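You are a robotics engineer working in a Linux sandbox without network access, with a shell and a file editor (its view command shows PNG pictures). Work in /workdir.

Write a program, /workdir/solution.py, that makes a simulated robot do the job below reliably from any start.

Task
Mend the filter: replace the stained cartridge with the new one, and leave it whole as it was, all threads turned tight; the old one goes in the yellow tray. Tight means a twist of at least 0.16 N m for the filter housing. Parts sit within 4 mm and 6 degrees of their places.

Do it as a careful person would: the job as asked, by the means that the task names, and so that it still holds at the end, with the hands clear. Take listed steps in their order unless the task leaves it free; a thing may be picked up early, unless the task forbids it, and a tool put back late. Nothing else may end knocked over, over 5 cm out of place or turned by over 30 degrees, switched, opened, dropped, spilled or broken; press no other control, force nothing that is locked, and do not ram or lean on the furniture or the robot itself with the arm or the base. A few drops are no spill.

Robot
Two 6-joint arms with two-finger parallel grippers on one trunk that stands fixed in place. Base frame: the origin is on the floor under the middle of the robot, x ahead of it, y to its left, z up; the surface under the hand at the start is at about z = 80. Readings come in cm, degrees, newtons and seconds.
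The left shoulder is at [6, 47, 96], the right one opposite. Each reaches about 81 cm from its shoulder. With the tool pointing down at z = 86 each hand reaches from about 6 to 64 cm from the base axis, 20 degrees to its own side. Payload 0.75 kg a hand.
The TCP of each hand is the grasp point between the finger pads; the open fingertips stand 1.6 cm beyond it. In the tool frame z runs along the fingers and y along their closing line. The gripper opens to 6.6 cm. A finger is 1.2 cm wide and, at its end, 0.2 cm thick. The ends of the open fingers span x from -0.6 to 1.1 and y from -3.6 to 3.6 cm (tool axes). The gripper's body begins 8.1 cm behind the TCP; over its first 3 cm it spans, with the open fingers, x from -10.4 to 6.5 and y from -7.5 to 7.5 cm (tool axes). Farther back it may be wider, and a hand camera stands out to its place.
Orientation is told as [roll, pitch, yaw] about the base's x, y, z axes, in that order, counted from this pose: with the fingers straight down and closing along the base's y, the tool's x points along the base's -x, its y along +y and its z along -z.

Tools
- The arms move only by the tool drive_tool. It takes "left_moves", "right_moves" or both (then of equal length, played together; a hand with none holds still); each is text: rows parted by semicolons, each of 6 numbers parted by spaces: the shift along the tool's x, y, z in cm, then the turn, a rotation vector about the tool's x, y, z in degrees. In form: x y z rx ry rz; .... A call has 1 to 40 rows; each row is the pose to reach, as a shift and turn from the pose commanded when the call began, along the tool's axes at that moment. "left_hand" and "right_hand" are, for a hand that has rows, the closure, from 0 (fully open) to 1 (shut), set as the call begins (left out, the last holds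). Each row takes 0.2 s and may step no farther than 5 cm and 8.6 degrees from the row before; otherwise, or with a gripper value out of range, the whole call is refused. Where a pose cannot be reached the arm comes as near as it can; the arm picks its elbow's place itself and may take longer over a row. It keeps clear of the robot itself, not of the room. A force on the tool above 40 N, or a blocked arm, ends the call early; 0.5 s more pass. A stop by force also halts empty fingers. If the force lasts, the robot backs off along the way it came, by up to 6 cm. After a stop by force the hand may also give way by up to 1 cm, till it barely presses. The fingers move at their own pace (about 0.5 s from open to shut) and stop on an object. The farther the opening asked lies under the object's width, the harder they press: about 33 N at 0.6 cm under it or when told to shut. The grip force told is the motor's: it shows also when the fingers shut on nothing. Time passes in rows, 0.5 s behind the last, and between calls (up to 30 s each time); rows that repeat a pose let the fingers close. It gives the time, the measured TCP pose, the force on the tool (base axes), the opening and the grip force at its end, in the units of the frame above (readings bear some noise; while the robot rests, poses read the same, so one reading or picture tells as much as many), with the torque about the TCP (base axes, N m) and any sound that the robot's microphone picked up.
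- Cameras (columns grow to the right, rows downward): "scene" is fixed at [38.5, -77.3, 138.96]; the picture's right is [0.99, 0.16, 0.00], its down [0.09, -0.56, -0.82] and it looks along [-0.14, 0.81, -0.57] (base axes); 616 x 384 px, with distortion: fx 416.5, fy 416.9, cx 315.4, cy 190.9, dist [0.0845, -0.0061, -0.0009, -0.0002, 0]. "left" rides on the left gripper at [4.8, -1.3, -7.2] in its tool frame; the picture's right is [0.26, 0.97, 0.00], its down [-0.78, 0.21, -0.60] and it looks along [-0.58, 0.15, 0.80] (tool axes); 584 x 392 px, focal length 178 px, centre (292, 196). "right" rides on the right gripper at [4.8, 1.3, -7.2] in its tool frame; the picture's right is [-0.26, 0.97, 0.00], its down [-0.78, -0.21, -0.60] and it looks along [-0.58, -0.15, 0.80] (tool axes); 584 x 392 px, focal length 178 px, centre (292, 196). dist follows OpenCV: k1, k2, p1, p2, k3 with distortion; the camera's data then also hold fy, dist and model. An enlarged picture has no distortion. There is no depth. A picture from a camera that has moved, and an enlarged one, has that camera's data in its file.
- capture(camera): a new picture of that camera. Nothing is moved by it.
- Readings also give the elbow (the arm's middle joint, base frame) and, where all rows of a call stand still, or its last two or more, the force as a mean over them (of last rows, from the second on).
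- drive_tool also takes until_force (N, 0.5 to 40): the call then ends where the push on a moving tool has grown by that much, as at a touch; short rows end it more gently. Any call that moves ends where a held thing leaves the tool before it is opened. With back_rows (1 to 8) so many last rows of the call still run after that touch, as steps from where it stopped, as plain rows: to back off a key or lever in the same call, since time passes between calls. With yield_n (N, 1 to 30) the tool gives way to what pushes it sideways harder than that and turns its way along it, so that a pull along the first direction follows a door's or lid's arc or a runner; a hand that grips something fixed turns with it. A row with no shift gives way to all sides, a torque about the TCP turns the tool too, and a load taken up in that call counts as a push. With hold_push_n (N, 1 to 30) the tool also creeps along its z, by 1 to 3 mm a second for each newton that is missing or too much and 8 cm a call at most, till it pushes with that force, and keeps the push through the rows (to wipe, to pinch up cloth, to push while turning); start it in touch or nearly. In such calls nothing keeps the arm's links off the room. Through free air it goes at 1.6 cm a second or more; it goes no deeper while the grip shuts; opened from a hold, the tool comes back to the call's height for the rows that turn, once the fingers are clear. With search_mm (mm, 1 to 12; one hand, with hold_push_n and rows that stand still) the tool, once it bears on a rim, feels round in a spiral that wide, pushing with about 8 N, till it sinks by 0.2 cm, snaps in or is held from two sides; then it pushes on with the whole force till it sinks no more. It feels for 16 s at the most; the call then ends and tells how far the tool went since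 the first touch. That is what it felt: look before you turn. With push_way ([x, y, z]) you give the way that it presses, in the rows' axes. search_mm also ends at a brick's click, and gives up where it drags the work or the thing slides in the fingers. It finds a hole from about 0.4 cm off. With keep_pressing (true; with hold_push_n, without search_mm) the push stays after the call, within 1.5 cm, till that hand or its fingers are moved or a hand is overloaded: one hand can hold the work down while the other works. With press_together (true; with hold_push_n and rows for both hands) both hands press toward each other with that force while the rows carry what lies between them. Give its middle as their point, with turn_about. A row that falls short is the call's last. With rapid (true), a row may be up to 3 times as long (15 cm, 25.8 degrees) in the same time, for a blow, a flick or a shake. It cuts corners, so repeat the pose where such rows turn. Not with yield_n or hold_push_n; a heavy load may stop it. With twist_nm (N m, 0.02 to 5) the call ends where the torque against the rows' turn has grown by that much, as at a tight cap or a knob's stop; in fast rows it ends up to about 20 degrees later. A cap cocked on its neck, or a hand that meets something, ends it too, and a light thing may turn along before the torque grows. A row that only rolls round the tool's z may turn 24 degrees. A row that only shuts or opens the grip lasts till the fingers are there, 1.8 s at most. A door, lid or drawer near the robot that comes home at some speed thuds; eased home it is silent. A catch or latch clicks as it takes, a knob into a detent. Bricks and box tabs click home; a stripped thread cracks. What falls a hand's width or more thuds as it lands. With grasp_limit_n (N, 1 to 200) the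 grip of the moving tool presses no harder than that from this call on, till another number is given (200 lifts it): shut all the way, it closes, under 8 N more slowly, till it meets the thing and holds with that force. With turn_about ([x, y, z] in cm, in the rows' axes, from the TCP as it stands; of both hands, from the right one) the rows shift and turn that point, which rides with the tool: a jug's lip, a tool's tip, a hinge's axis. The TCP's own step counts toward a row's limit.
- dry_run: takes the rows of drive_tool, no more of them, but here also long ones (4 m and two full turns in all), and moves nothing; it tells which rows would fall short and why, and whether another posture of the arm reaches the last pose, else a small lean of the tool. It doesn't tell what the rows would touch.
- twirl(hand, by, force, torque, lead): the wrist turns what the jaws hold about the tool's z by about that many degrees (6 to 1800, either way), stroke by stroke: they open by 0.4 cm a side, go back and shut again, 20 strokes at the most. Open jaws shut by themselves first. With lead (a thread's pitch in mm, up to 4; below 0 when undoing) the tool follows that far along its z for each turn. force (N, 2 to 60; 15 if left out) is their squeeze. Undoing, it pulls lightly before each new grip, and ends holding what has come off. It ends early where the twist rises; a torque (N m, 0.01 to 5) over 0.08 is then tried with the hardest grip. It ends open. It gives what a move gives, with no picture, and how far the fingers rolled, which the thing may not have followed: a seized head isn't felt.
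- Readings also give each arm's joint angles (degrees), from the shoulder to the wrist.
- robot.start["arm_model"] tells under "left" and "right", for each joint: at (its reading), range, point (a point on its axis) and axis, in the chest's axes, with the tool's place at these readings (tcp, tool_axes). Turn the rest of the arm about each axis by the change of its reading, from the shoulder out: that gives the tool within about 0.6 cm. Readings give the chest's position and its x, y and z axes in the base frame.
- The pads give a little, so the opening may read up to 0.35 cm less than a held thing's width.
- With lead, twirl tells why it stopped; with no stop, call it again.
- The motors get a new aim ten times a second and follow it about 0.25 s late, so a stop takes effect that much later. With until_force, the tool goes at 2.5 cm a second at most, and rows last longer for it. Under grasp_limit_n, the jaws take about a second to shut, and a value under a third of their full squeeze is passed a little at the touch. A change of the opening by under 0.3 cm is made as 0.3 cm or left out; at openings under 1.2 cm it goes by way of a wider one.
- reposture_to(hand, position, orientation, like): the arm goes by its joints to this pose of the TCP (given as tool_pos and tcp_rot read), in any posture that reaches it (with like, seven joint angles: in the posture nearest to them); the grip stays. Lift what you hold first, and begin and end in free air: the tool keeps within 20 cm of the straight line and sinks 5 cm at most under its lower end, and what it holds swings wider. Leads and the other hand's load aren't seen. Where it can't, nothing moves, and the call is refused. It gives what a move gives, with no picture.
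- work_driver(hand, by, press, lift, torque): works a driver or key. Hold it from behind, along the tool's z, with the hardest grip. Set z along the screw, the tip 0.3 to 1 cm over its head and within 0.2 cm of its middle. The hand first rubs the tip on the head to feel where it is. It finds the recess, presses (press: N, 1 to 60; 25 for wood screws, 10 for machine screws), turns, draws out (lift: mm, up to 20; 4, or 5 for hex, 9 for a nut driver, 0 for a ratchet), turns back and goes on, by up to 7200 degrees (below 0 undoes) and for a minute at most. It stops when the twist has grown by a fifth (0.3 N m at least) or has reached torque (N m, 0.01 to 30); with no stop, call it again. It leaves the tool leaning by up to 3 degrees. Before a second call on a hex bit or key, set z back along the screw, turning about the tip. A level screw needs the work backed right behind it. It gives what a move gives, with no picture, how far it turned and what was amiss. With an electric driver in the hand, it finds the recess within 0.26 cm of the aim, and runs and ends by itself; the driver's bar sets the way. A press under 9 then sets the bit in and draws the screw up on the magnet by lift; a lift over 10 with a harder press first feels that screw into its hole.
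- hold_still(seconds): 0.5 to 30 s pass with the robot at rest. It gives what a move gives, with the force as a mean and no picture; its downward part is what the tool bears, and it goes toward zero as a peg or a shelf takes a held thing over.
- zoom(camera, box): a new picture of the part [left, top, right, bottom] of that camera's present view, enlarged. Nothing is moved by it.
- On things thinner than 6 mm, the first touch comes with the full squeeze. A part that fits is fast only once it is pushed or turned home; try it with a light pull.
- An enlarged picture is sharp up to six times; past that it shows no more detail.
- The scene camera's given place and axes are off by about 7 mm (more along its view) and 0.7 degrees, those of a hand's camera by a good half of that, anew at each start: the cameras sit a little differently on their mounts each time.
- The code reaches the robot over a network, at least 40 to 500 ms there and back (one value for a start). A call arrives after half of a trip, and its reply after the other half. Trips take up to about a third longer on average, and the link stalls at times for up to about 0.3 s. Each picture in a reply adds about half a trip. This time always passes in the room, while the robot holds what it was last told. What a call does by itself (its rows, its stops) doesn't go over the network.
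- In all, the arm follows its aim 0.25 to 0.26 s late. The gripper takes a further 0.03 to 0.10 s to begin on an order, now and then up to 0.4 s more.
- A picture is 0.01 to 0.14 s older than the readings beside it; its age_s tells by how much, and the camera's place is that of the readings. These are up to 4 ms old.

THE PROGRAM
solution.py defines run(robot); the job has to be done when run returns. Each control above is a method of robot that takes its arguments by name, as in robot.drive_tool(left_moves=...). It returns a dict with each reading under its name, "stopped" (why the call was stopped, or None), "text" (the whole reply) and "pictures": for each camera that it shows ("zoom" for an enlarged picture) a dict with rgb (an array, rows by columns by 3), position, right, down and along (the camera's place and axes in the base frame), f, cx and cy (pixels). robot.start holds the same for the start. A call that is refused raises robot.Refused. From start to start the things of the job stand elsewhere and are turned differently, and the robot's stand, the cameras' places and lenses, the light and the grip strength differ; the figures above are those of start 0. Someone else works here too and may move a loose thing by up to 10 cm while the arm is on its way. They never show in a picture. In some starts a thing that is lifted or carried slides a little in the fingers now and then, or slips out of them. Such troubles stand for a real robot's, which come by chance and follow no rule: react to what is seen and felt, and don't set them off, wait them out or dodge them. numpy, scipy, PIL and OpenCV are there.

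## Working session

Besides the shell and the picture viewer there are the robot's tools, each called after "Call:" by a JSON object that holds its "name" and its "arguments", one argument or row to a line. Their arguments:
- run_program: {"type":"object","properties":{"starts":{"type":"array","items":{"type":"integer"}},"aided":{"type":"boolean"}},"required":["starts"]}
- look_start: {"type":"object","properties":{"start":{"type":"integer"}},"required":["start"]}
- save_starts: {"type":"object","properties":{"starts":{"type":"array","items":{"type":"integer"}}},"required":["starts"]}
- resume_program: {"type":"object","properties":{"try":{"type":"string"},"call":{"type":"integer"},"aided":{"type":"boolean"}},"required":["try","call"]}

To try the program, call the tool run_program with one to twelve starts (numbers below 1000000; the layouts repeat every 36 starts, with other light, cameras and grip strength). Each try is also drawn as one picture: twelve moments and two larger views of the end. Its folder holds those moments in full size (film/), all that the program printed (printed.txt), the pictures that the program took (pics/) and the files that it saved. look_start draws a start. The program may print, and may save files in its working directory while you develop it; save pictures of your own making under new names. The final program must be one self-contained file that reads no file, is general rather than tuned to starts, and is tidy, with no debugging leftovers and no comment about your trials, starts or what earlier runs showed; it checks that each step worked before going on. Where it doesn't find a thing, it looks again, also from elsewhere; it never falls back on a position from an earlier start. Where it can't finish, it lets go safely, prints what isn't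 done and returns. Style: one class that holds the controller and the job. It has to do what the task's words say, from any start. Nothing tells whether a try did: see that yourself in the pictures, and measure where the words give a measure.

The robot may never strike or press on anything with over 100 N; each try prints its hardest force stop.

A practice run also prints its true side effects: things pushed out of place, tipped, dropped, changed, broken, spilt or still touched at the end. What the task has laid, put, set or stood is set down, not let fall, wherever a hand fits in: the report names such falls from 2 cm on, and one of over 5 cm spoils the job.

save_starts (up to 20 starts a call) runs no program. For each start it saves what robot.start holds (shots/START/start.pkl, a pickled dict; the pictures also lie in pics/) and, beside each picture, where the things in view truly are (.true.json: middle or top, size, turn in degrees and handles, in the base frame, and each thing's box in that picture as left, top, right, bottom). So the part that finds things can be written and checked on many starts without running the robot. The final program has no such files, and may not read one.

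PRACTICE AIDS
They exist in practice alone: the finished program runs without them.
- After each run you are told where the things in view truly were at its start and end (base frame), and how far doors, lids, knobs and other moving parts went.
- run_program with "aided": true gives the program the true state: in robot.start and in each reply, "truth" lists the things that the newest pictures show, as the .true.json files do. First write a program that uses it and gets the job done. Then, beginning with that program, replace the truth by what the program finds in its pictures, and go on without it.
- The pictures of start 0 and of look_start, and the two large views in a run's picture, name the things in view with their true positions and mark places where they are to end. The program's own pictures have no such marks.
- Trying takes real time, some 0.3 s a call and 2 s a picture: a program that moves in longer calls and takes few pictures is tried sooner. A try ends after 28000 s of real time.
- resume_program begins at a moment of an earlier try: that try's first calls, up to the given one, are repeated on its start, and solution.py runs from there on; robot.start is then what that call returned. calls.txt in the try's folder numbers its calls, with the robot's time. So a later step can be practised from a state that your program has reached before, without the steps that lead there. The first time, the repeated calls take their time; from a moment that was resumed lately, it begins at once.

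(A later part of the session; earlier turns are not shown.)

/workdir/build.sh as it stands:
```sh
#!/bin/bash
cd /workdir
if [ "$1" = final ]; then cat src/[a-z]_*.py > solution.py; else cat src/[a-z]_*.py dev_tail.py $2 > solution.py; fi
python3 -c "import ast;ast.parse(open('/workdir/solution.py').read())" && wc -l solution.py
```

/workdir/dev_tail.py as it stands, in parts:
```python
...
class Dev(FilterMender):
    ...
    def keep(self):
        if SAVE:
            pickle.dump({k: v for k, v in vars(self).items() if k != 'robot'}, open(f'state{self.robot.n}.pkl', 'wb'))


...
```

```bash
cd /workdir && cat src/b_shape.py src/c_arm.py; cat rep.sh
```

```text
# ---------------------------------------------------------------- finding the parts

def lathe(*profile):
    """Surface points of a round piece, from (radius, height) pairs."""
    angles = np.radians(np.arange(0, 360, 5))
    return np.array([[r * np.cos(a), r * np.sin(a), z] for r, z in profile for a in angles])


def slab(xs, ys, corner, *heights):
    """Surface points of a flat piece with rounded corners."""
    angles = np.radians(np.arange(2.5, 360, 5))
    x, y = np.cos(angles), np.sin(angles)
    x = corner * x + np.where(x < 0, xs[0] + corner, xs[1] - corner)
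    y = corner * y + np.where(y < 0, ys[0] + corner, ys[1] - corner)
    return np.concatenate([np.c_[x, y, np.full(len(x), z)] for z in heights])


def make_part(name, colour, pieces, marks, freedom, **sizes):
    """marks (height, radius inside, radius outside) tell the part from what is around it; freedom is as in fit_part."""
    points = np.concatenate(pieces)
    return SimpleNamespace(name=name, colour=colour, pieces=pieces, marks=marks, freedom=freedom, pose=None,
                           points=points[::6], top=points[:, 2].max(), radius=np.linalg.norm(points[:, :2], axis=1).max(), **sizes)


def make_parts():
    """The parts of the job. Each has its origin under its middle; the plate's is at the foot of the boss."""
    candle = lathe((2.05, 1.2), *[(2.05 * np.cos(a), 8.05 + 1.15 * np.sin(a)) for a in np.radians(range(0, 91, 10))])
    candle_marks = [(z, 1.2, 2.7) for z in (2.0, 4.0, 6.0, 7.6)]
    candle_sizes = dict(grip=5.4, depth=PAD_DEPTH, shoulder=9.2, width=4.0, rest=1.2)
    housing = [lathe((3.06, 0), (3.06, 1.9)), lathe((2.96, 10.95), (2.96, 11.6), (2.2, 11.8)),
               lathe((2.1, 11.8), (2.1, 13.7), (1.9, 14))]
    standing = [1.5, 1.5, 0.5, 0.01, 0.01, 0.01]
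    return (
        make_part('housing', 'blue', housing, [(1.0, 2.5, 3.8), (11.3, 2.0, 3.6), (13.0, 1.2, 3.6)], standing,
                  grip=10.6, depth=-0.9, shoulder=11.8, width=5.75, rest=0.0),
        make_part('stained cartridge', 'brown', [candle], candle_marks, standing, **candle_sizes),
        make_part('new cartridge', 'white', [lathe((2.18, 0), (2.18, 1.2)), candle], candle_marks, standing, **candle_sizes),
        make_part('tray', 'yellow', [np.r_[slab((-5.8, 5.8), (-4.55, 4.55), 1.5, 0.0), slab((-6.75, 6.75), (-5.5, 5.5), 1.8, 2.15)]], [(1.5, 4.0, 8.5)],
                  [1.5, 1.5, 0.01, 0.01, 0.01, 20]),
        make_part('boss', 'white', [lathe((2.6, 0), (2.6, 1.0), (2.5, 1.2))], [(0.8, 1.9, 3.3)],
                  [1.5, 1.5, 0.01, 0.01, 0.01, 0.01]),
        make_part('plate', 'white', [slab((-5.2, 5.2), (-9.5, 5.5), 1.2, 0.0)], [], [0.01] * 5 + [20]))


def along(part, share):
    """The point on a part's axis at a share of its height."""
    return part.pose[0] + share * part.top * part.pose[1][:, 2]


def summit(part):
    return (part.pose[0] + part.points @ part.pose[1].T)[:, 2].max()


def lying(azimuth):
    return turn([0, 0, azimuth]) @ turn([0, 90, 0])


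def reversed_ends(part):
    return along(part, 1.0), part.pose[1] @ turn([0, 180, 0])


def tint(view, colour):
    """How much each pixel has of a colour: about 1 on the part and about 0 around it."""
    if colour not in view.tints:
        r, g, b = np.moveaxis(view.rgb.astype(np.float32), -1, 0)
        if colour == 'blue':
            value = (b - r) / (b + r + 20) / 0.45
        elif colour == 'brown':
            value = (r - g) / (r + g + 20) / 0.2
        elif colour == 'yellow':
            value = np.minimum((r - b) / (r + b + 20) / 0.45, (2 * g - r - b) / (r + g + 20) / 0.17)
        else:
            value = np.log(np.minimum(np.minimum(r, g), b) + 25) / 0.7
        view.tints[colour] = value
    return view.tints[colour]


def outline(pieces, pose, view):
    """Points on a part's outline (in its own frame) and their outward directions in the picture."""
    hulls, rims = [], []
    for piece in pieces:
        pixels = project(view, pose[0] + piece @ pose[1].T).astype(np.float32)
        order = cv2.convexHull(pixels, returnPoints=False)[:, 0]
        hulls.append(pixels[order])
        rims.append(piece[np.r_[order, order[0]]])
    hulls += [cv2.convexHull(project(view, corners).astype(np.float32)) for corners in view.hidden]
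    points, normals = [], []
    for k, rim in enumerate(rims):
        flat = project(view, pose[0] + rim @ pose[1].T)
        way = np.r_[0, np.cumsum(np.linalg.norm(np.diff(rim, axis=0), axis=1))]
        at = np.arange(0.1, way[-1], 0.25)
        spots = np.stack([np.interp(at, way, column) for column in rim.T], -1)
        along = unit(np.diff(flat, axis=0) + 1e-9)[np.searchsorted(way, at) - 1]
        pixels = project(view, pose[0] + spots @ pose[1].T)
        keep = in_picture(view, pixels, 4)
        for other in hulls[:k] + hulls[k + 1:]:
            keep &= np.array([cv2.pointPolygonTest(other, tuple(p), True) for p in pixels]) < -2
        points.append(spots[keep])
        normals.append(along[keep, ::-1] * [1, -1])
    return np.concatenate(points), np.concatenate(normals)


def find_edges(view, colour, pixels, normals, per_cm, reach):
    """For each pixel of an outline, how far out from it the colour ends, and whether it does."""
    step = max(0.5, per_cm * 0.015)
    half = int(reach * per_cm / step) + 7
    offsets = np.arange(-half, half + 1) * step
    lines = pixels[:, None] + normals[:, None] * offsets[:, None]
    sideways = (normals[:, ::-1] * [1, -1])[:, None] * per_cm
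    profile = np.mean([sample(tint(view, colour), lines + sideways * s) for s in (-0.1, -0.05, 0, 0.05, 0.1)], 0)
    taps = np.arange(-7, 8) * np.exp(-np.arange(-7, 8) ** 2 / 12.5)
    fall = cv2.filter2D(profile, -1, -taps[None] / taps[8:].sum(), borderType=cv2.BORDER_REPLICATE)
    best = np.argmax((np.minimum(fall, 0.5 + 0.2 * fall) * (1 - 0.5 * (offsets / offsets[-1]) ** 2))[:, 1:-1], 1) + 1
    lo, mid, hi = (fall[np.arange(len(best)), best + k] for k in (-1, 0, 1))
    return offsets[best] + step * np.clip(0.5 * (lo - hi) / (lo + hi - 2 * mid - 1e-9), -1, 1), mid > 0.2


def fit_part(part, pose, views, freedom, reach=0.8, frame=None):
    """Lay a part's outline on the views. Gives its pose and, per view, the share of the outline found.

    freedom says how far the pose may plausibly be off: three shifts and three turns, in base axes or a frame's.
    Each view may also show the outline a little shifted and swollen."""
    freedom, frame = np.array(freedom, float), frame or (pose[0] + part.top / 2 * pose[1][:, 2], UPRIGHT)
    state = np.zeros(6 + 3 * len(views))

    def moved(by):
        return join(join(frame, (by[:3] * freedom[:3], turn(by[3:] * freedom[3:]))), between(frame, pose))

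    for span in (reach, reach * 0.7, reach * 0.4, 0.2, 0.12):
        poses = [moved(state[:6] + by) for by in np.eye(7, 6, -1) * 0.01]
        rows, totals = [np.zeros((0, len(state) + 2))], np.ones(len(views))
        for k, view in enumerate(views):
            points, normals = outline(part.pieces, poses[0], view)
            if len(points) < 15:
                continue
            pixels = np.array([project(view, pos + points @ rot.T) for pos, rot in poses])
            sight = poses[0][0] + poses[0][1] @ points.mean(0) - view.pos
            per_cm = view.f[0] / max(sight @ view.rot[:, 2], 3.0)
            doubt = 0.04 + 0.5 * sight @ sight / 60 ** 2 if view.on_hand else 0.08
            slopes = np.zeros((len(points), len(state)))
            slopes[:, :6] = ((pixels[1:] - pixels[0]) * normals).sum(-1).T / 0.01
            slopes[:, 6 + 3 * k:9 + 3 * k] = np.c_[normals * doubt, np.full(len(points), 0.04)] * per_cm
            expected = pixels[0] + normals * (slopes[:, 6:] @ state[6:])[:, None]
            gaps, found = find_edges(view, part.colour, expected, normals, per_cm, span)
            noise, totals[k] = 0.03 * per_cm + 0.25, len(points)
            rows.append(np.c_[slopes / noise, gaps / noise, np.full(len(points), k)][found])
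        rows, step = np.concatenate(rows), np.zeros(len(state))
        slopes, gaps, scale = rows[:, :-2], rows[:, -2], max(1.0, span / 0.15)
        for _ in range(10):
            weighted = slopes.T * 0.15 / (scale ** 2 + (gaps - slopes @ step) ** 2)
            step = np.linalg.solve(weighted @ slopes + np.eye(len(state)), weighted @ gaps - state)
        state += step
    close = np.abs(gaps - slopes @ step) < 2
    return moved(state[:6]), np.bincount(rows[close, -1].astype(int), minlength=len(views)) / totals


def likely_places(part, views, stances, count=6):
    """Poses anywhere on the counter where the views show most of the part's colour; stances are (height, axes)."""
    found = []
    for height, axes in stances:
        feet = CHART_POINTS[::4, ::4] + (height - COUNTER) * UP
        score = np.zeros(feet.shape[:2], np.float32)
        for view in views:
            image = tint(view, part.colour)
            image = np.maximum(image, np.percentile(image, 60))
            for level, inside, outside in part.marks:
                middles = feet + level * axes[:, 2]
                across = unit(np.cross(middles - view.pos, axes[:, 2]))
                centre = project(view, middles)
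                aside = project(view, middles + across) - centre
                a, b, c, d = (sample(image, centre + aside * r) for r in (-inside, inside, -outside, outside))
                score += np.clip(np.minimum(a, b) - np.maximum(c, d), 0, 0.5) * in_picture(view, centre)
        score = blur(score, 1.0)
        for cell in np.argwhere((score == cv2.dilate(score, np.ones((9, 9)))) & (score > 0.4 * score.max())):
            found.append((score[tuple(cell)], (feet[tuple(cell)], axes)))
    return [pose for _, pose in sorted(found, key=lambda item: -item[0])[:count]]


def bare_counter(views):
    """For each cell of the chart, the distance to the nearest place where no two views agree on flat grain."""
    grains = []
    for top, sharp in map(grain, views):
        fine = np.clip(top - blur(top, 2), -0.8, 0.8) * (sharp > 0)
        grains.append(fine / np.sqrt(blur(fine * fine, 5) + 0.04))
    agree = np.max([blur(a * b, 5) for k, a in enumerate(grains) for b in grains[:k]], 0)
    return cv2.distanceTransform(cv2.medianBlur((agree > 0.45).astype(np.uint8), 11), cv2.DIST_L2, 5) * CELL


def room_at(bare, points):
    return sample(bare, ((np.asarray(points)[..., :2] - CHART_ORIGIN) / CELL)[..., ::-1])


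# ---------------------------------------------------------------- the arms

def make_arm(start, hand):
    """An arm's chain of joints, and what is learnt about it on the way."""
    model = start['arm_model'][hand]
    chest = np.array(start['chest position'], float)
    places = np.array(model['point'])[JOINTS] + chest
    tcp = np.array(model['tcp']) + chest
    camera = make_view(start['pictures'][hand], True)
    return SimpleNamespace(
        hand=hand, at=np.array(model['at'])[JOINTS], axes=unit(np.array(model['axis'])[JOINTS]), places=places,
        home=(tcp, Rotation.from_matrix(np.array(model['tool_axes']).T).as_matrix()), shoulder=places[1],
        lengths=np.linalg.norm(np.diff([places[1], places[2], places[4], tcp], axis=0), axis=1),
        mount=between(read_pose(start, hand), (camera.pos, camera.rot)), camera=None,
        errors=np.zeros(19), fixes=[], lag=np.array([LAG_MIDDLE - LAG_PLAY, LAG_MIDDLE + LAG_PLAY]),
        camera_at=None, angles=None, aim=None, width=OPEN, twist=0.0, load=None, hold=None, origin=None)


def read_pose(reply, hand):
    rotation = Rotation.from_euler('xyz', reply[hand + '_tcp_rot'], degrees=True).as_matrix()
    return np.array(reply[hand + '_tool_pos'], float), rotation @ TOOL_DOWN


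def chain(arm, angles):
    """The tool's pose as the motors tell it, and how it changes with each joint."""
    rot, shift, axes, places = np.eye(3), np.zeros(3), [], []
    for axis, place, step in zip(arm.axes, arm.places, turn(arm.axes * (angles - arm.at)[:, None])):
        axes.append(rot @ axis)
        places.append(rot @ place + shift)
        shift, rot = shift + rot @ (place - step @ place), rot @ step
    pose = join((shift, rot), arm.home)
    return pose, np.c_[np.radians(np.cross(axes, pose[0] - places)), axes].T


def solve(arm, pose, angles):
    """The joint angles near these at which the motors would tell this pose."""
    weight = np.repeat([1.0, 0.3], 3)
    for _ in range(20):
        (pos, rot), jacobian = chain(arm, angles)
        error, jacobian = weight * np.r_[pose[0] - pos, turn_vector(pose[1] @ rot.T)], weight[:, None] * jacobian
        if np.abs(error).max() < 1e-3:
            break
        step = np.linalg.solve(jacobian.T @ jacobian + 1e-5 * np.eye(6), jacobian.T @ error)
        angles = angles + step * min(1.0, 20 / np.abs(step).max())
    return angles


def true_tool(arm, angles, errors):
    """errors holds the joints' offsets, the camera's on its mount, and the chart's shift, turn and stretch."""
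    pos, rot = chain(arm, angles + errors[:6])[0]
    return join((MIDDLE + errors[12:15], turn(errors[15:18])), ((pos - MIDDLE) * (1 + errors[18] / 100), rot))


def true_camera(arm, angles, errors):
    return join(join(true_tool(arm, angles, errors), arm.mount), (errors[6:9], turn(errors[9:12])))


def off_chart(arm, pose):
    """A pose of the chart in the arm's own frame."""
    pos, rot = between((MIDDLE + arm.errors[12:15], turn(arm.errors[15:18])), pose)
    return MIDDLE + pos / (1 + arm.errors[18] / 100), rot


def true_angles(arm, pose, near):
    return solve(arm, off_chart(arm, pose), near + arm.errors[:6]) - arm.errors[:6]


def fix_misfit(arm, errors):
    """How badly these errors explain where the arm's camera was found; the newest fixes count most."""
    gaps = []
    for age, (angles, view) in enumerate(reversed(arm.fixes)):
        pos, rot = true_camera(arm, angles, errors)
        gap = np.r_[view.pos - pos, turn_vector(view.rot @ rot.T)]
        gaps.append(gap / np.hypot(view.spread, np.repeat([0.03, 0.06], 3) * (1 + min(age, 6) / 6)))
    gaps = np.ravel(gaps)
    return np.r_[2 * np.sign(gaps) * np.sqrt(np.log1p(gaps * gaps / 4)) if np.any(arm.errors) else gaps,
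                 errors / np.repeat([2.5, 0.35, 0.5, 0.8, 0.6, 0.6], [6, 3, 3, 3, 3, 1])]


def strain(arm, pose):
    """0 for a pose that the arm reaches with ease, 1 and more where it is stretched or its wrist is straight."""
    upper, fore, hand = arm.lengths
    pos, rot = off_chart(arm, pose)
    span = pos - hand * rot[:, 2] - arm.shoulder
    reach = np.linalg.norm(span)
    slope = np.arcsin(span[2] / reach) - np.arccos(min(1.0, (reach ** 2 + fore ** 2 - upper ** 2) / (2 * reach * fore)))
    below_forearm = np.r_[np.sin(slope) * unit(span[:2]), -np.cos(slope)]
    return max(0.0, (reach - upper - fore + 2.8) / 2, (0.55 - rot[:, 2] @ below_forearm) / 0.25, (22 - reach) / 4)


def finger(width, side, along=(0.0, 1.0)):
    """Corners of a finger in the tool's frame, at shares of the way from its tip to its root."""
    return np.array([[x, side * (width / 2 + y), 1.6 - 6.6 * t] for t in along
                     for x in (-0.6 - 1.4 * t, 1.1 + 1.2 * t) for y in (0.0, 0.3 + 3.7 * t)])


FINGERS = np.concatenate([finger(OPEN, side, np.linspace(0, 1, 6)) for side in (-1, 1)])
PALM = np.array(list(product(np.linspace(-10.4, 6.5, 7), np.linspace(-7.5, 7.5, 6), (-8.1, -11.1))))


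def distances(points, posts):
    """How far each point is, seen from above, from each upright post (x, y, radius and top)."""
    return np.linalg.norm(points[:, None, :2] - posts[:, :2], axis=-1) - posts[:, 2]


def clearance(points, posts):
    return np.maximum(distances(points, posts), points[:, 2:] - posts[:, 3]).min(initial=10.0)


def effort(arm, pose, posts, rise):
    """How unwelcome a pose is, with the one by rise above it: by strain, by the hand's turn and by lack of room."""
    stretch = max(strain(arm, pose), strain(arm, raised(pose, rise)))
    ahead = bearing(arm, pose[0])
    aside = abs(heading_and_lean(pose[1], ahead)[0] - ahead)
    posts = posts[distances(pose[0][None], posts)[0] < 19]
    fingers, palm = (pose[0] + points @ pose[1].T for points in (FINGERS, PALM))
    rooms = clearance(fingers, posts), min(clearance(palm, posts), palm[:, 2].min() - COUNTER)
    return (15 * stretch ** 2 + 1000 * max(0, stretch - 1) + aside / 10 + 30 * max(0, aside - 122)
            + 10 * sum(max(0, 3 - room) ** 2 for room in rooms))


def gripping(point, heading, lean, depth=PAD_DEPTH):
    """The tool's pose with a point between the fingers, by depth beyond the TCP."""
    rot = leaning(heading, lean)
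    return point - depth * rot[:, 2], rot


def side_grip(part, side, lean):
    """The tool's pose across a lying part, heading toward its top (side 1) or its foot (side -1)."""
    axis = side * part.pose[1][:, 2]
    return gripping(along(part, SIDE_GRIP), np.degrees(np.arctan2(axis[1], axis[0])), lean)


def heading_and_lean(rot, near=0.0):
    heading = np.degrees(np.arctan2(-rot[0, 1], rot[1, 1]))
    return near + (heading - near + 180) % 360 - 180, np.degrees(np.arctan2(-rot[2, 0], -rot[2, 2]))


def bearing(arm, point):
    return np.degrees(np.arctan2(point[1] - arm.shoulder[1], point[0] - arm.shoulder[0]))


def overhead(arm, pose):
    """A pose at travelling height above another, leaning a little more or less if the reach needs that."""
    across = turn([0, 0, bearing(arm, pose[0])])[:, 1]
    poses = [(np.r_[pose[0][:2], TRAVEL_HEIGHT], turn(-more * across) @ pose[1]) for more in (0, 10, -10, 20, -20, 30)]
    return min(poses, key=lambda pose: max(strain(arm, pose), 0.9))


def eased(length):
    """Shares of a way, row by row, that starts and ends gently; length is in rows at full speed."""
    count = int(np.ceil(length * np.pi / 2)) + 1
    return 0.5 - 0.5 * np.cos(np.pi * np.arange(1, count + 1) / count)


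def glide(arm, start, end, pace=1.0):
    """Poses from one to another; the hand's heading never passes behind it."""
    first, last = (heading_and_lean(rot, bearing(arm, pos))[0] for pos, rot in (start, end))
    shift, yaw = end[0] - start[0], (last - first) * UP
    tip = turn_vector(turn(-yaw) @ end[1] @ start[1].T)
    length = max(np.linalg.norm(shift) / 3.0, np.linalg.norm(yaw + tip) / 6.0) / pace
    return [(start[0] + share * shift, turn(share * yaw) @ turn(share * tip) @ start[1]) for share in eased(length)]
#!/bin/bash
# compact report of runs: rep.sh 021
for d in /workdir/runs/$1_start*; do echo "--- $(basename $d) $(tail -1 $d/log.txt)"; grep -E "!!|NONE|FAILED|Error" $d/log.txt | cut -c1-${2:-150} | head -${3:-8}
grep -E "==" $d/log.txt | sed -E 's/^\[[0-9]+ t[0-9]+\] //; s/== //; s/choose //; s/ cartridge//; s/ scene.*//; s/ \[.*//' | tr '\n' ';'; echo; grep "  dr" $d/log.txt | tail -7 | sed 's/.*tw//' | tr '\n' ' '; echo; done
```

```bash
cd /workdir && sed -i "s/if k != 'robot'}/if k not in ('robot', 'transfer')}/" dev_tail.py && ./build.sh dev x_topple.py
```

```text
1513 solution.py
```

Call:
{"name": "run_program", "arguments": {
  "starts": [0],
  "aided": true
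}}

```text
start 0: the program ran to its end; ended at 889 s after 506 calls; force stops 2, the hardest at 42 N; side effects: none; picture: runs/025_start0/film.png
truly, at the start (base frame, cm): cartridge middle [39.6, 14.4, 84.6], turned 41.0 degrees; filter housing middle [41.5, -5.0, 90.0], turned -90.0 degrees; stained cartridge middle [41.5, -5.0, 88.8], turned -90.0 degrees; scrap top [40.0, -27.5, 80.4], turned -88.0 degrees; yellow tray middle [40.0, -27.5, 81.1], turned -88.0 degrees; water filter base middle [41.5, -8.8, 87.0], turned -90.0 degrees; mug middle [59.0, -36.0, 84.7], turned -120.0 degrees; rice cooker heat dial middle [64.3, -18.8, 85.2], turned to 210.0 degrees (shut 210.0, open 0.0); small sauce bowl middle [59.5, -7.0, 82.5], turned -120.0 degrees; dial middle [60.0, 4.0, 84.8], turned to 0.0 degrees (shut 0.0, open 355.0); ginger root middle [58.5, 12.0, 81.1], turned -10.0 degrees; small rice bowl middle [48.2, 34.0, 82.8], turned -100.0 degrees; kitchen timer middle [60.0, 4.0, 81.7], turned -100.0 degrees; striped tea towel middle [41.1, -54.7, 80.1], its own corners [[29.8, -41.2, 80.1], [29.4, -67.0, 80.1], [51.6, -67.7, 80.3], [52.1, -42.0, 80.1]], 100% lying open; rice cooker lid middle [77.3, -20.2, 101.5], turned -96.0 degrees; pepper mill's head middle [70.0, 0.0, 94.7], turned to 0.0 degrees (shut 0.0, open 360.0)
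truly, at the end (base frame, cm): cartridge middle [39.6, 14.4, 84.6], turned 41.0 degrees; filter housing middle [58.7, -23.4, 83.0], turned -121.0 degrees; stained cartridge middle [41.3, -5.0, 88.8], turned -89.0 degrees; scrap top [39.4, -27.6, 80.4], turned -86.0 degrees; yellow tray middle [39.4, -27.6, 81.1], turned -86.0 degrees; water filter base middle [41.4, -8.8, 87.0], turned -89.0 degrees; small rice bowl middle [48.2, 34.0, 82.8], turned -100.0 degrees; dial middle [60.0, 4.0, 84.8], turned to 0.0 degrees (shut 0.0, open 355.0); ginger root middle [58.5, 12.0, 81.1], turned -10.0 degrees; kitchen timer middle [60.0, 4.0, 81.7], turned -100.0 degrees; mug middle [59.0, -36.0, 84.7], turned -120.0 degrees; small sauce bowl middle [59.5, -7.0, 82.5], turned -120.0 degrees; induction plate heat dial middle [61.4, 29.0, 83.7], turned to 210.0 degrees (shut 210.0, open 0.0); rice cooker heat dial middle [65.3, -17.6, 85.2], turned to 210.0 degrees (shut 210.0, open 0.0); striped tea towel middle [41.1, -54.7, 80.1], its own corners [[29.8, -41.2, 80.1], [29.4, -67.0, 80.1], [51.6, -67.7, 80.3], [52.1, -42.0, 80.1]], 100% lying open; pepper mill's head middle [70.0, 0.0, 94.7], turned to 0.0 degrees (shut 0.0, open 360.0)
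truly, parts that move: rice cooker heat dial turns from 210 (shut) to 0 (open) degrees: 210 at the start, 210 to 210 on the way, 210 at the end; dial turns from 0 (shut) to 355 (open) degrees: 0 at the start, 0 to 0 on the way, 0 at the end; pepper mill's head turns from 0 (shut) to 360 (open) degrees: 0 at the start, 0 to 0 on the way, 0 at the end; induction plate heat dial turns from 210 (shut) to 0 (open) degrees: 210 at the start, 210 to 210 on the way, 210 at the end; kettle switch turns from 0 (shut) to 14 (open) degrees: 0 at the start, 0 to 0 on the way, 0 at the end; kettle lid turns from 0 (shut) to 82 (open) degrees: -0 at the start, -0 to -0 on the way, -0 at the end
Stopped: the housing does not get to its place. Not done: unscrew the housing and set it aside; put the stained cartridge in the tray; fit the new cartridge; put the housing back; screw the housing tight.
```

```bash
cd /workdir && grep -vE "  fix|    dr" runs/025_start0/log.txt | cut -c1-200 | sed -n '30,140p'
```

```text
[66 t154]   jaws 0.0 6.6 0.0 moved [-0.08 -0.1  -0.  ] F [-3.7, -2.8, -1.6] T [0.04, -0.02, -0.01]
[71 t163] m8 housing OK [41.45 -5.16 83.23] ax [0. 0.] [0.76 0.77 0.94] T [41.4, -5.0] z83.3 yaw-129.0 tilt0
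[76 t172]   go r [41.45 -5.16 97.03] [-30.  -0.] n 5 err [-0.   -0.08  0.06] 0.19 F [-2.7, -3.9, -2.3]
[77 t174]   jaws 1.0 4.05 32.7 moved [0.03 0.07 0.02] F [2.6, 3.6, 0.1] T [-0.64, 0.51, 0.03]
[81 t189]   jaws 0.0 6.6 0.2 moved [-0.07 -0.06  0.05] F [-2.4, -3.1, -2.4] T [0.01, -0.05, -0.02]
[86 t198] m9 housing OK [41.44 -5.17 83.34] ax [-0. -0.] [0.86 0.84 0.94] T [41.4, -5.0] z83.4 yaw30.0 tilt0
[91 t207]   go r [41.44 -5.17 97.14] [-30.  -0.] n 5 err [-0.02  0.01  0.1 ] 0.12 F [1.4, 0.3, 0.3]
[92 t209]   jaws 1.0 4.1 33.0 moved [0.01 0.01 0.  ] F [-1.9, -2.0, 0.1] T [-0.12, 0.17, 0.0]
[96 t223]   jaws 0.0 6.6 0.1 moved [-0.07 -0.06  0.02] F [-3.6, -4.1, -1.1] T [0.02, -0.03, -0.03]
[101 t233] m10 housing OK [41.44 -5.17 83.48] ax [-0.  0.] [0.84 0.76 0.94] T [41.4, -5.0] z83.6 yaw-170.0 tilt0
[102 t236]   go r [41.44 -5.17 97.28] [-30.  -0.] n 1 err [ 0.04  0.05 -0.03] 0.27 F [2.7, 3.9, 1.5]
[103 t238]   jaws 1.0 4.01 32.8 moved [ 0.   -0.02 -0.04] F [0.8, -0.4, 0.3] T [0.56, -0.19, 0.02]
[107 t253]   jaws 0.0 6.6 0.0 moved [0.05 0.02 0.  ] F [2.4, 3.3, 1.5] T [-0.02, 0.07, 0.02]
[111 t258] m11 housing OK [41.43 -5.19 83.54] ax [-0.  0.] [0.87 0.81 0.93] T [41.4, -5.0] z83.6 yaw-9.0 tilt0
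[114 t258] m12 new cartridge OK [39.54 14.13 80.05] ax [-0.  0.] [0.47 0.99 0.  ] T [39.6, 14.4] z80.0 yaw41.0 tilt0
[116 t258] m13 tray OK [ 40.27 -27.74  80.  ] ax [ 0. -0.] [0.73 0.91] T [40.0, -27.5] z80.0 yaw-88.0 tilt0
[116 t258] == choose housing right 20 [ 53.  -24.5  80. ]
[116 t258] == choose housing right 20 [ 49. -22.  80.]
[117 t264]   go r [ 41.42  -5.15 101.  ] [50. 10.] n 1 err [-0.07 -0.02 -0.07] 0.25 F [0.5, -0.4, -0.8]
[118 t268]   go r [ 41.39  -5.42 101.4 ] [80. 20.] n 1 err [-0.03  0.1   0.09] 0.40 F [4.0, 4.2, 1.6]
[121 t268] m14 housing OK [41.43 -5.2  83.57] ax [-0.  0.] [0.89 0.84 0.77] T [41.4, -5.0] z83.6 yaw-9.0 tilt0
[124 t274]   go r [41.48 -4.9  97.87] [80. 20.] n 3 err [ 0.04 -0.03  0.09] 0.10 F [-1.4, -0.7, -0.3]
[127 t280]   go r [41.48 -4.9  93.33] [80. 20.] n 3 err [-0.02 -0.07 -0.01] 0.25 F [-1.0, -0.5, -1.2]
[128 t281]   jaws 1.0 5.81 33.1 moved [-0.01  0.04  0.01] F [-0.5, -0.4, 0.0] T [0.02, 0.0, -0.03]
[139 t297] m15 housing OK [41.51 -5.09 95.86] ax [ 0.04 -0.32] [0.89 0.77 0.82] T [41.4, -5.0] z96.0 yaw-9.0 tilt0
[140 t301]   go r [ 41.46  -5.08 106.39] [80. 20.] n 1 err [-0.1  -0.   -0.16] 0.31 F [-2.5, -2.1, -3.6]
[141 t304]   go r [ 48.92 -21.95 106.39] [100.  19.] n 1 err [-0.03 -0.11 -0.07] 0.26 F [-2.3, -1.2, -2.8]
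[142 t307]   go r [ 48.92 -21.95  93.28] [100.  19.] n 1 err [ 0.   -0.09 -0.12] 0.31 F [0.3, -0.2, -1.1]
topple failed the right hand does not get where it should
  !! 160 right hand out of reach, approached as far as the arm can: row 5 (row 5: joint 5 at its end (1 is at the shoulder); short by 1.3 cm and 0.0 degrees)
  !! 162 right hand out of reach, approached as far as the arm can: row 2 (row 2: joint 5 at its end (1 is at the shoulder); short by 0.8 cm and 0.0 degrees)
  !! 164 right hand out of reach, approached as far as the arm can: row 2 (row 2: joint 5 at its end (1 is at the shoulder); short by 0.7 cm and 0.0 degrees)
[166 t341]   jaws 0.0 6.6 0.0 moved [-0.04 -0.03 -0.06] F [-1.1, 0.5, 0.9] T [0.06, -0.04, -0.03]
[167 t344]   go r [ 49.7  -24.73 101.  ] [103.  27.] n 1 err [ 0.08  0.16 -0.35] 0.32 F [3.0, 1.0, 0.1]
[171 t344] m16 housing NONE [42.06 -4.76 83.66] ax [ 0. -0.] [0.08 0.08 0.04] T [54.4, -24.1] z79.3 yaw105.0 tilt91
[174 t344] m17 housing OK [ 47.71 -25.59  83.07] ax [56.   12.09] [0.86 0.65 0.99] T [54.4, -24.1] z79.3 yaw105.0 tilt91
[174 t344] == rescue housing right (1, 0) [ 54.   -23.    83.76] [-53.   0.]
[175 t356]   go l [ 37.55  -7.9  101.57] [-60.  35.] n 1 err [ 0.05  0.14 -0.37] 0.43 F [0.2, 1.2, 0.8]
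[178 t364]   go r [ 55.23 -23.96 101.  ] [12. 10.] n 3 err [ 0.    0.12 -0.01] 0.22 F [-0.8, -0.2, 0.0]
[180 t368]   go r [ 55.23 -23.96  90.03] [12. -0.] n 2 err [ 0.13  0.11 -0.02] 0.38 F [5.5, 2.0, 0.5]
[184 t368] m18 housing OK [ 47.66 -25.61  83.18] ax [55.93 12.42] [0.83 0.88 0.85] T [54.4, -24.1] z79.3 yaw105.0 tilt91
  !! STOP 185 stopped in row 10 (right hand): the force on the tool passed its limit at 40 N (the readings are from after the stop); the commanded pose is now the measured one
[189 t381]   go r [ 56.06 -23.26 101.  ] [13. 14.] n 4 err [-0.1   0.08  0.82] 0.81 F [0.9, 1.2, 0.0]
[193 t381] m19 housing OK [ 47.64 -25.67  83.2 ] ax [55.94 12.38] [0.86 0.9  0.98] T [54.4, -24.1] z79.3 yaw105.0 tilt91
[193 t381] == rescue housing right (1, 0) [ 54.   -22.99  83.76] [-53.   1.]
[194 t386]   go r [ 55.16 -24.   101.  ] [13. 10.] n 1 err [-0.06  0.01  0.86] 0.85 F [-1.3, -1.2, -1.2]
[196 t390]   go r [ 55.16 -24.    90.15] [12. -0.] n 2 err [0.09 0.14 0.13] 0.26 F [-1.2, -0.4, -1.0]
[199 t390] m20 housing OK [ 47.68 -25.6   83.18] ax [55.93 12.43] [0.84 0.89 0.92] T [54.4, -24.1] z79.3 yaw105.0 tilt91
  !! STOP 207 stopped in row 3 (right hand): the force on the tool passed its limit at 42 N (the readings are from after the stop); the commanded pose is now the measured one
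[208 t408]   go r [ 56.18 -23.08 101.  ] [13. 14.] n 1 err [-0.17 -0.11  0.55] 0.91 F [-0.4, 0.1, 1.5]
[212 t408] m21 housing OK [ 47.64 -25.66  83.2 ] ax [55.94 12.36] [0.86 0.92 1.  ] T [54.4, -24.1] z79.3 yaw105.0 tilt91
[212 t408] == rescue housing right (1, 0) [ 54.   -22.99  83.76] [-53.   1.]
[214 t415]   go r [ 55.15 -24.   101.  ] [13. 10.] n 2 err [-0.17  0.16  0.6 ] 0.61 F [-1.9, -0.1, 0.4]
[220 t424]   go r [ 55.15 -24.    90.16] [12. -0.] n 6 err [0.07 0.12 0.33] 0.58 F [3.3, 2.7, 0.2]
[223 t424] m22 housing OK [ 47.68 -25.61  83.18] ax [55.93 12.42] [0.84 0.9  0.94] T [54.4, -24.1] z79.3 yaw105.0 tilt91
[230 t438]   go r [ 55.2  -23.94  83.78] [13. -0.] n 7 err [0.04 0.01 0.22] 0.13 F [-0.4, -0.1, 1.0]
[231 t439]   jaws 1.0 5.83 33.3 moved [ 0.02  0.01 -0.02] F [1.7, 1.0, 3.5] T [-0.03, -0.2, 0.0]
[234 t445]   go r [ 55.26 -23.92 100.52] [12.  0.] n 2 err [-0.15 -0.04 -0.02] 0.39 F [-4.0, -1.2, -2.2]
[235 t450]   go r [ 54.   -22.99 100.52] [-53.   1.] n 1 err [-0.25 -0.23 -0.65] 1.08 F [-6.6, -2.6, -2.7]
[239 t457]   go r [ 54.   -22.99  86.76] [-53.   1.] n 4 err [-0.02 -0.1  -0.13] 0.42 F [1.0, 1.2, -0.8]
[250 t473]   jaws 0.0 6.6 0.0 moved [ 0.02  0.01 -0.04] F [3.8, 0.6, 1.0] T [-0.01, 0.04, -0.02]
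[251 t477]   go r [ 54.09 -22.96  90.05] [-53.   1.] n 1 err [0.02 0.05 0.15] 0.32 F [1.6, 0.8, -0.1]
[254 t477] m23 housing OK [ 49.67 -16.71  83.11] ax [ 34.3  -45.89] [0.71 0.77 0.88] T [53.8, -22.3] z79.5 yaw41.0 tilt91
[254 t477] == rescue housing right (-1, 15) [ 57.86 -22.9   83.74] [-35.  14.]
[255 t484]   go l [ 38.14   0.12 101.57] [-56.  35.] n 1 err [-0.08 -0.02 -0.58] 0.48 F [1.2, -1.8, -0.4]
[256 t486]   go r [ 54.04 -22.99 101.  ] [-53.   2.] n 1 err [-0.13 -0.11  0.44] 0.37 F [1.9, 1.0, 2.1]
[259 t499]   go r [ 54.39 -23.02 101.  ] [127.  13.] n 3 err [ 0.07 -0.27 -0.47] 0.40 F [5.3, 1.5, 0.7]
[260 t501]   go r [ 54.39 -23.02  90.04] [127.  15.] n 1 err [ 0.02  0.15 -0.22] 0.18 F [5.3, 1.7, 1.1]
[264 t501] m24 housing OK [ 49.6  -16.76  83.24] ax [ 34.48 -45.74] [0.79 0.49 0.72] T [53.8, -22.3] z79.5 yaw41.0 tilt91
[267 t510]   go r [ 54.35 -23.05  83.73] [127.  15.] n 3 err [ 0.02 -0.07  0.03] 0.15 F [-1.4, -0.2, -0.6]
[268 t512]   jaws 1.0 5.81 32.9 moved [-0.01 -0.    0.01] F [-2.5, -0.7, 0.5] T [0.01, -0.06, -0.01]
[270 t516]   go r [ 54.34 -23.13  99.77] [127.  15.] n 1 err [0.03 0.04 0.59] 1.26 F [0.7, 0.9, 0.5]
[273 t528]   go r [ 57.86 -22.9   99.77] [-35.  14.] n 3 err [-0.08  0.09 -0.21] 0.24 F [3.1, 2.1, 0.1]
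[276 t533]   go r [ 57.86 -22.9   86.74] [-35.  14.] n 3 err [-0.13 -0.1  -0.05] 0.37 F [-4.9, -3.2, -2.1]
[288 t552]   jaws 0.0 6.6 0.0 moved [ 0.06  0.03 -0.08] F [5.1, 2.3, -0.5] T [0.0, 0.05, 0.0]
[289 t556]   go r [ 57.85 -22.89  90.07] [-35.  15.] n 1 err [0.18 0.1  0.52] 0.59 F [2.7, 0.9, 0.8]
[292 t556] m25 housing OK [ 64.31 -27.72  83.07] ax [-46.42  33.58] [0.55 0.85 0.88] T [58.6, -23.6] z79.4 yaw-122.0 tilt91
[292 t556] == rescue housing right (-1, 15) [ 57.86 -22.9   83.74] [-35.  14.]
[293 t561]   go l [ 45.7   -6.51 101.57] [-53.  35.] n 1 err [-0.01  0.18 -0.1 ] 0.27 F [-5.3, 6.2, -2.2]
[298 t568]   go r [ 57.93 -23.1   90.01] [-36.  15.] n 5 err [-0.14 -0.13 -0.18] 0.43 F [-1.0, -1.1, -0.8]
[302 t568] m26 housing OK [ 64.31 -27.73  83.09] ax [-46.41  33.59] [0.53 0.91 0.85] T [58.6, -23.6] z79.4 yaw-122.0 tilt91
[304 t575]   go r [ 57.93 -23.11  83.67] [-36.  15.] n 2 err [ 0.   -0.01  0.14] 0.23 F [-1.8, -0.6, 0.2]
[305 t577]   jaws 1.0 5.81 33.0 moved [0.03 0.02 0.01] F [-1.2, -0.6, 0.0] T [0.01, -0.01, 0.0]
[307 t580]   go r [ 57.86 -22.9   86.74] [-35.  14.] n 1 err [0.1  0.12 0.02] 0.50 F [3.6, 2.4, -1.3]
[319 t598]   jaws 0.0 6.6 0.1 moved [-0.01 -0.01  0.01] F [-0.6, -0.6, 1.1] T [0.01, -0.04, 0.0]
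[320 t602]   go r [ 57.91 -22.94  90.04] [-35.  15.] n 1 err [0.1  0.04 0.38] 0.49 F [3.3, 1.6, 0.1]
[323 t602] m27 housing OK [ 64.29 -27.47  83.08] ax [-46.87  32.94] [0.57 0.88 0.83] T [58.5, -23.5] z79.4 yaw-121.0 tilt91
[323 t602] == rescue housing right (-1, 15) [ 57.86 -22.9   83.74] [-35.  14.]
[326 t609]   go r [ 57.85 -22.94  90.02] [-35.  15.] n 3 err [-0.16 -0.11 -0.04] 0.55 F [-2.7, -2.5, -1.3]
[329 t609] m28 housing OK [ 64.29 -27.47  83.08] ax [-46.87  32.95] [0.55 0.89 0.83] T [58.5, -23.5] z79.4 yaw-121.0 tilt91
[331 t616]   go r [ 57.84 -22.94  83.67] [-35.  15.] n 2 err [-0.08 -0.06 -0.18] 0.27 F [-1.6, -0.2, -0.3]
[332 t617]   jaws 1.0 5.75 33.0 moved [ 0.04 -0.04  0.19] F [-3.5, -1.9, 1.1] T [0.03, -0.06, -0.01]
[334 t620]   go r [ 57.86 -22.9   86.74] [-35.  14.] n 1 err [ 0.12 -0.07  0.12] 0.37 F [4.2, 2.5, -1.8]
[347 t640]   jaws 0.0 6.6 0.0 moved [ 0.07 -0.01  0.05] F [-0.9, -1.0, -0.3] T [-0.01, 0.05, 0.03]
[348 t644]   go r [ 57.83 -22.92  89.79] [-35.  14.] n 1 err [0.11 0.06 0.04] 0.22 F [1.0, 0.6, -0.8]
[351 t644] m29 housing OK [ 64.19 -27.5   83.08] ax [-46.57  33.38] [0.54 0.87 0.82] T [58.5, -23.4] z79.4 yaw-121.0 tilt91
[351 t644] == rescue housing right (-1, 15) [ 57.86 -22.9   83.74] [-35.  14.]
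[352 t648]   go r [ 57.79 -22.91  90.02] [-36.  15.] n 1 err [ 0.01 -0.2   0.01] 0.39 F [1.3, 0.0, -0.2]
[355 t648] m30 housing OK [ 64.19 -27.49  83.09] ax [-46.57  33.37] [0.54 0.88 0.84] T [58.5, -23.4] z79.4 yaw-121.0 tilt91
[356 t654]   go r [ 57.79 -22.9   83.68] [-36.  15.] n 1 err [-0.08  0.01 -0.02] 0.42 F [-3.1, -1.6, -1.2]
[357 t655]   jaws 1.0 5.76 32.7 moved [0.11 0.07 0.11] F [-0.3, 0.3, -0.9] T [0.04, 0.0, -0.05]
[360 t660]   go r [ 57.86 -22.9   86.74] [-35.  14.] n 2 err [ 0.05  0.11 -0.19] 0.18 F [1.5, 1.1, -0.2]
[371 t676]   jaws 0.0 6.6 0.0 moved [0.08 0.03 0.28] F [-4.3, -3.0, -0.6] T [0.04, -0.06, 0.0]
[372 t680]   go r [ 57.9  -22.88  90.05] [-35.  14.] n 1 err [0.06 0.04 0.29] 0.15 F [-0.3, 0.1, -0.6]
[375 t680] m31 housing OK [ 64.3  -27.51  83.12] ax [-46.77  33.09] [0.55 0.9  0.84] T [58.5, -23.5] z79.4 yaw-121.0 tilt91
[375 t680] == rescue housing right (-1, 15) [ 57.86 -22.9   83.74] [-35.  14.]
[376 t684]   go r [ 57.87 -22.96  90.05] [-35.  15.] n 1 err [0.03 0.06 0.18] 0.22 F [0.1, 0.1, -0.7]
[379 t684] m32 housing OK [ 64.3  -27.53  83.13] ax [-46.77  33.09] [0.56 0.89 0.86] T [58.5, -23.5] z79.4 yaw-121.0 tilt91
[380 t690]   go r [ 57.87 -22.98  83.71] [-35.  15.] n 1 err [-0.08 -0.03  0.  ] 0.27 F [-0.9, 0.0, -0.6]
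[381 t692]   jaws 1.0 5.78 33.4 moved [ 0.04 -0.01  0.21] F [-4.2, -2.7, 0.5] T [0.0, -0.07, 0.0]
[383 t695]   go r [ 57.86 -22.9   86.74] [-35.  14.] n 1 err [0.09 0.08 0.23] 0.33 F [4.7, 2.0, -1.8]
```

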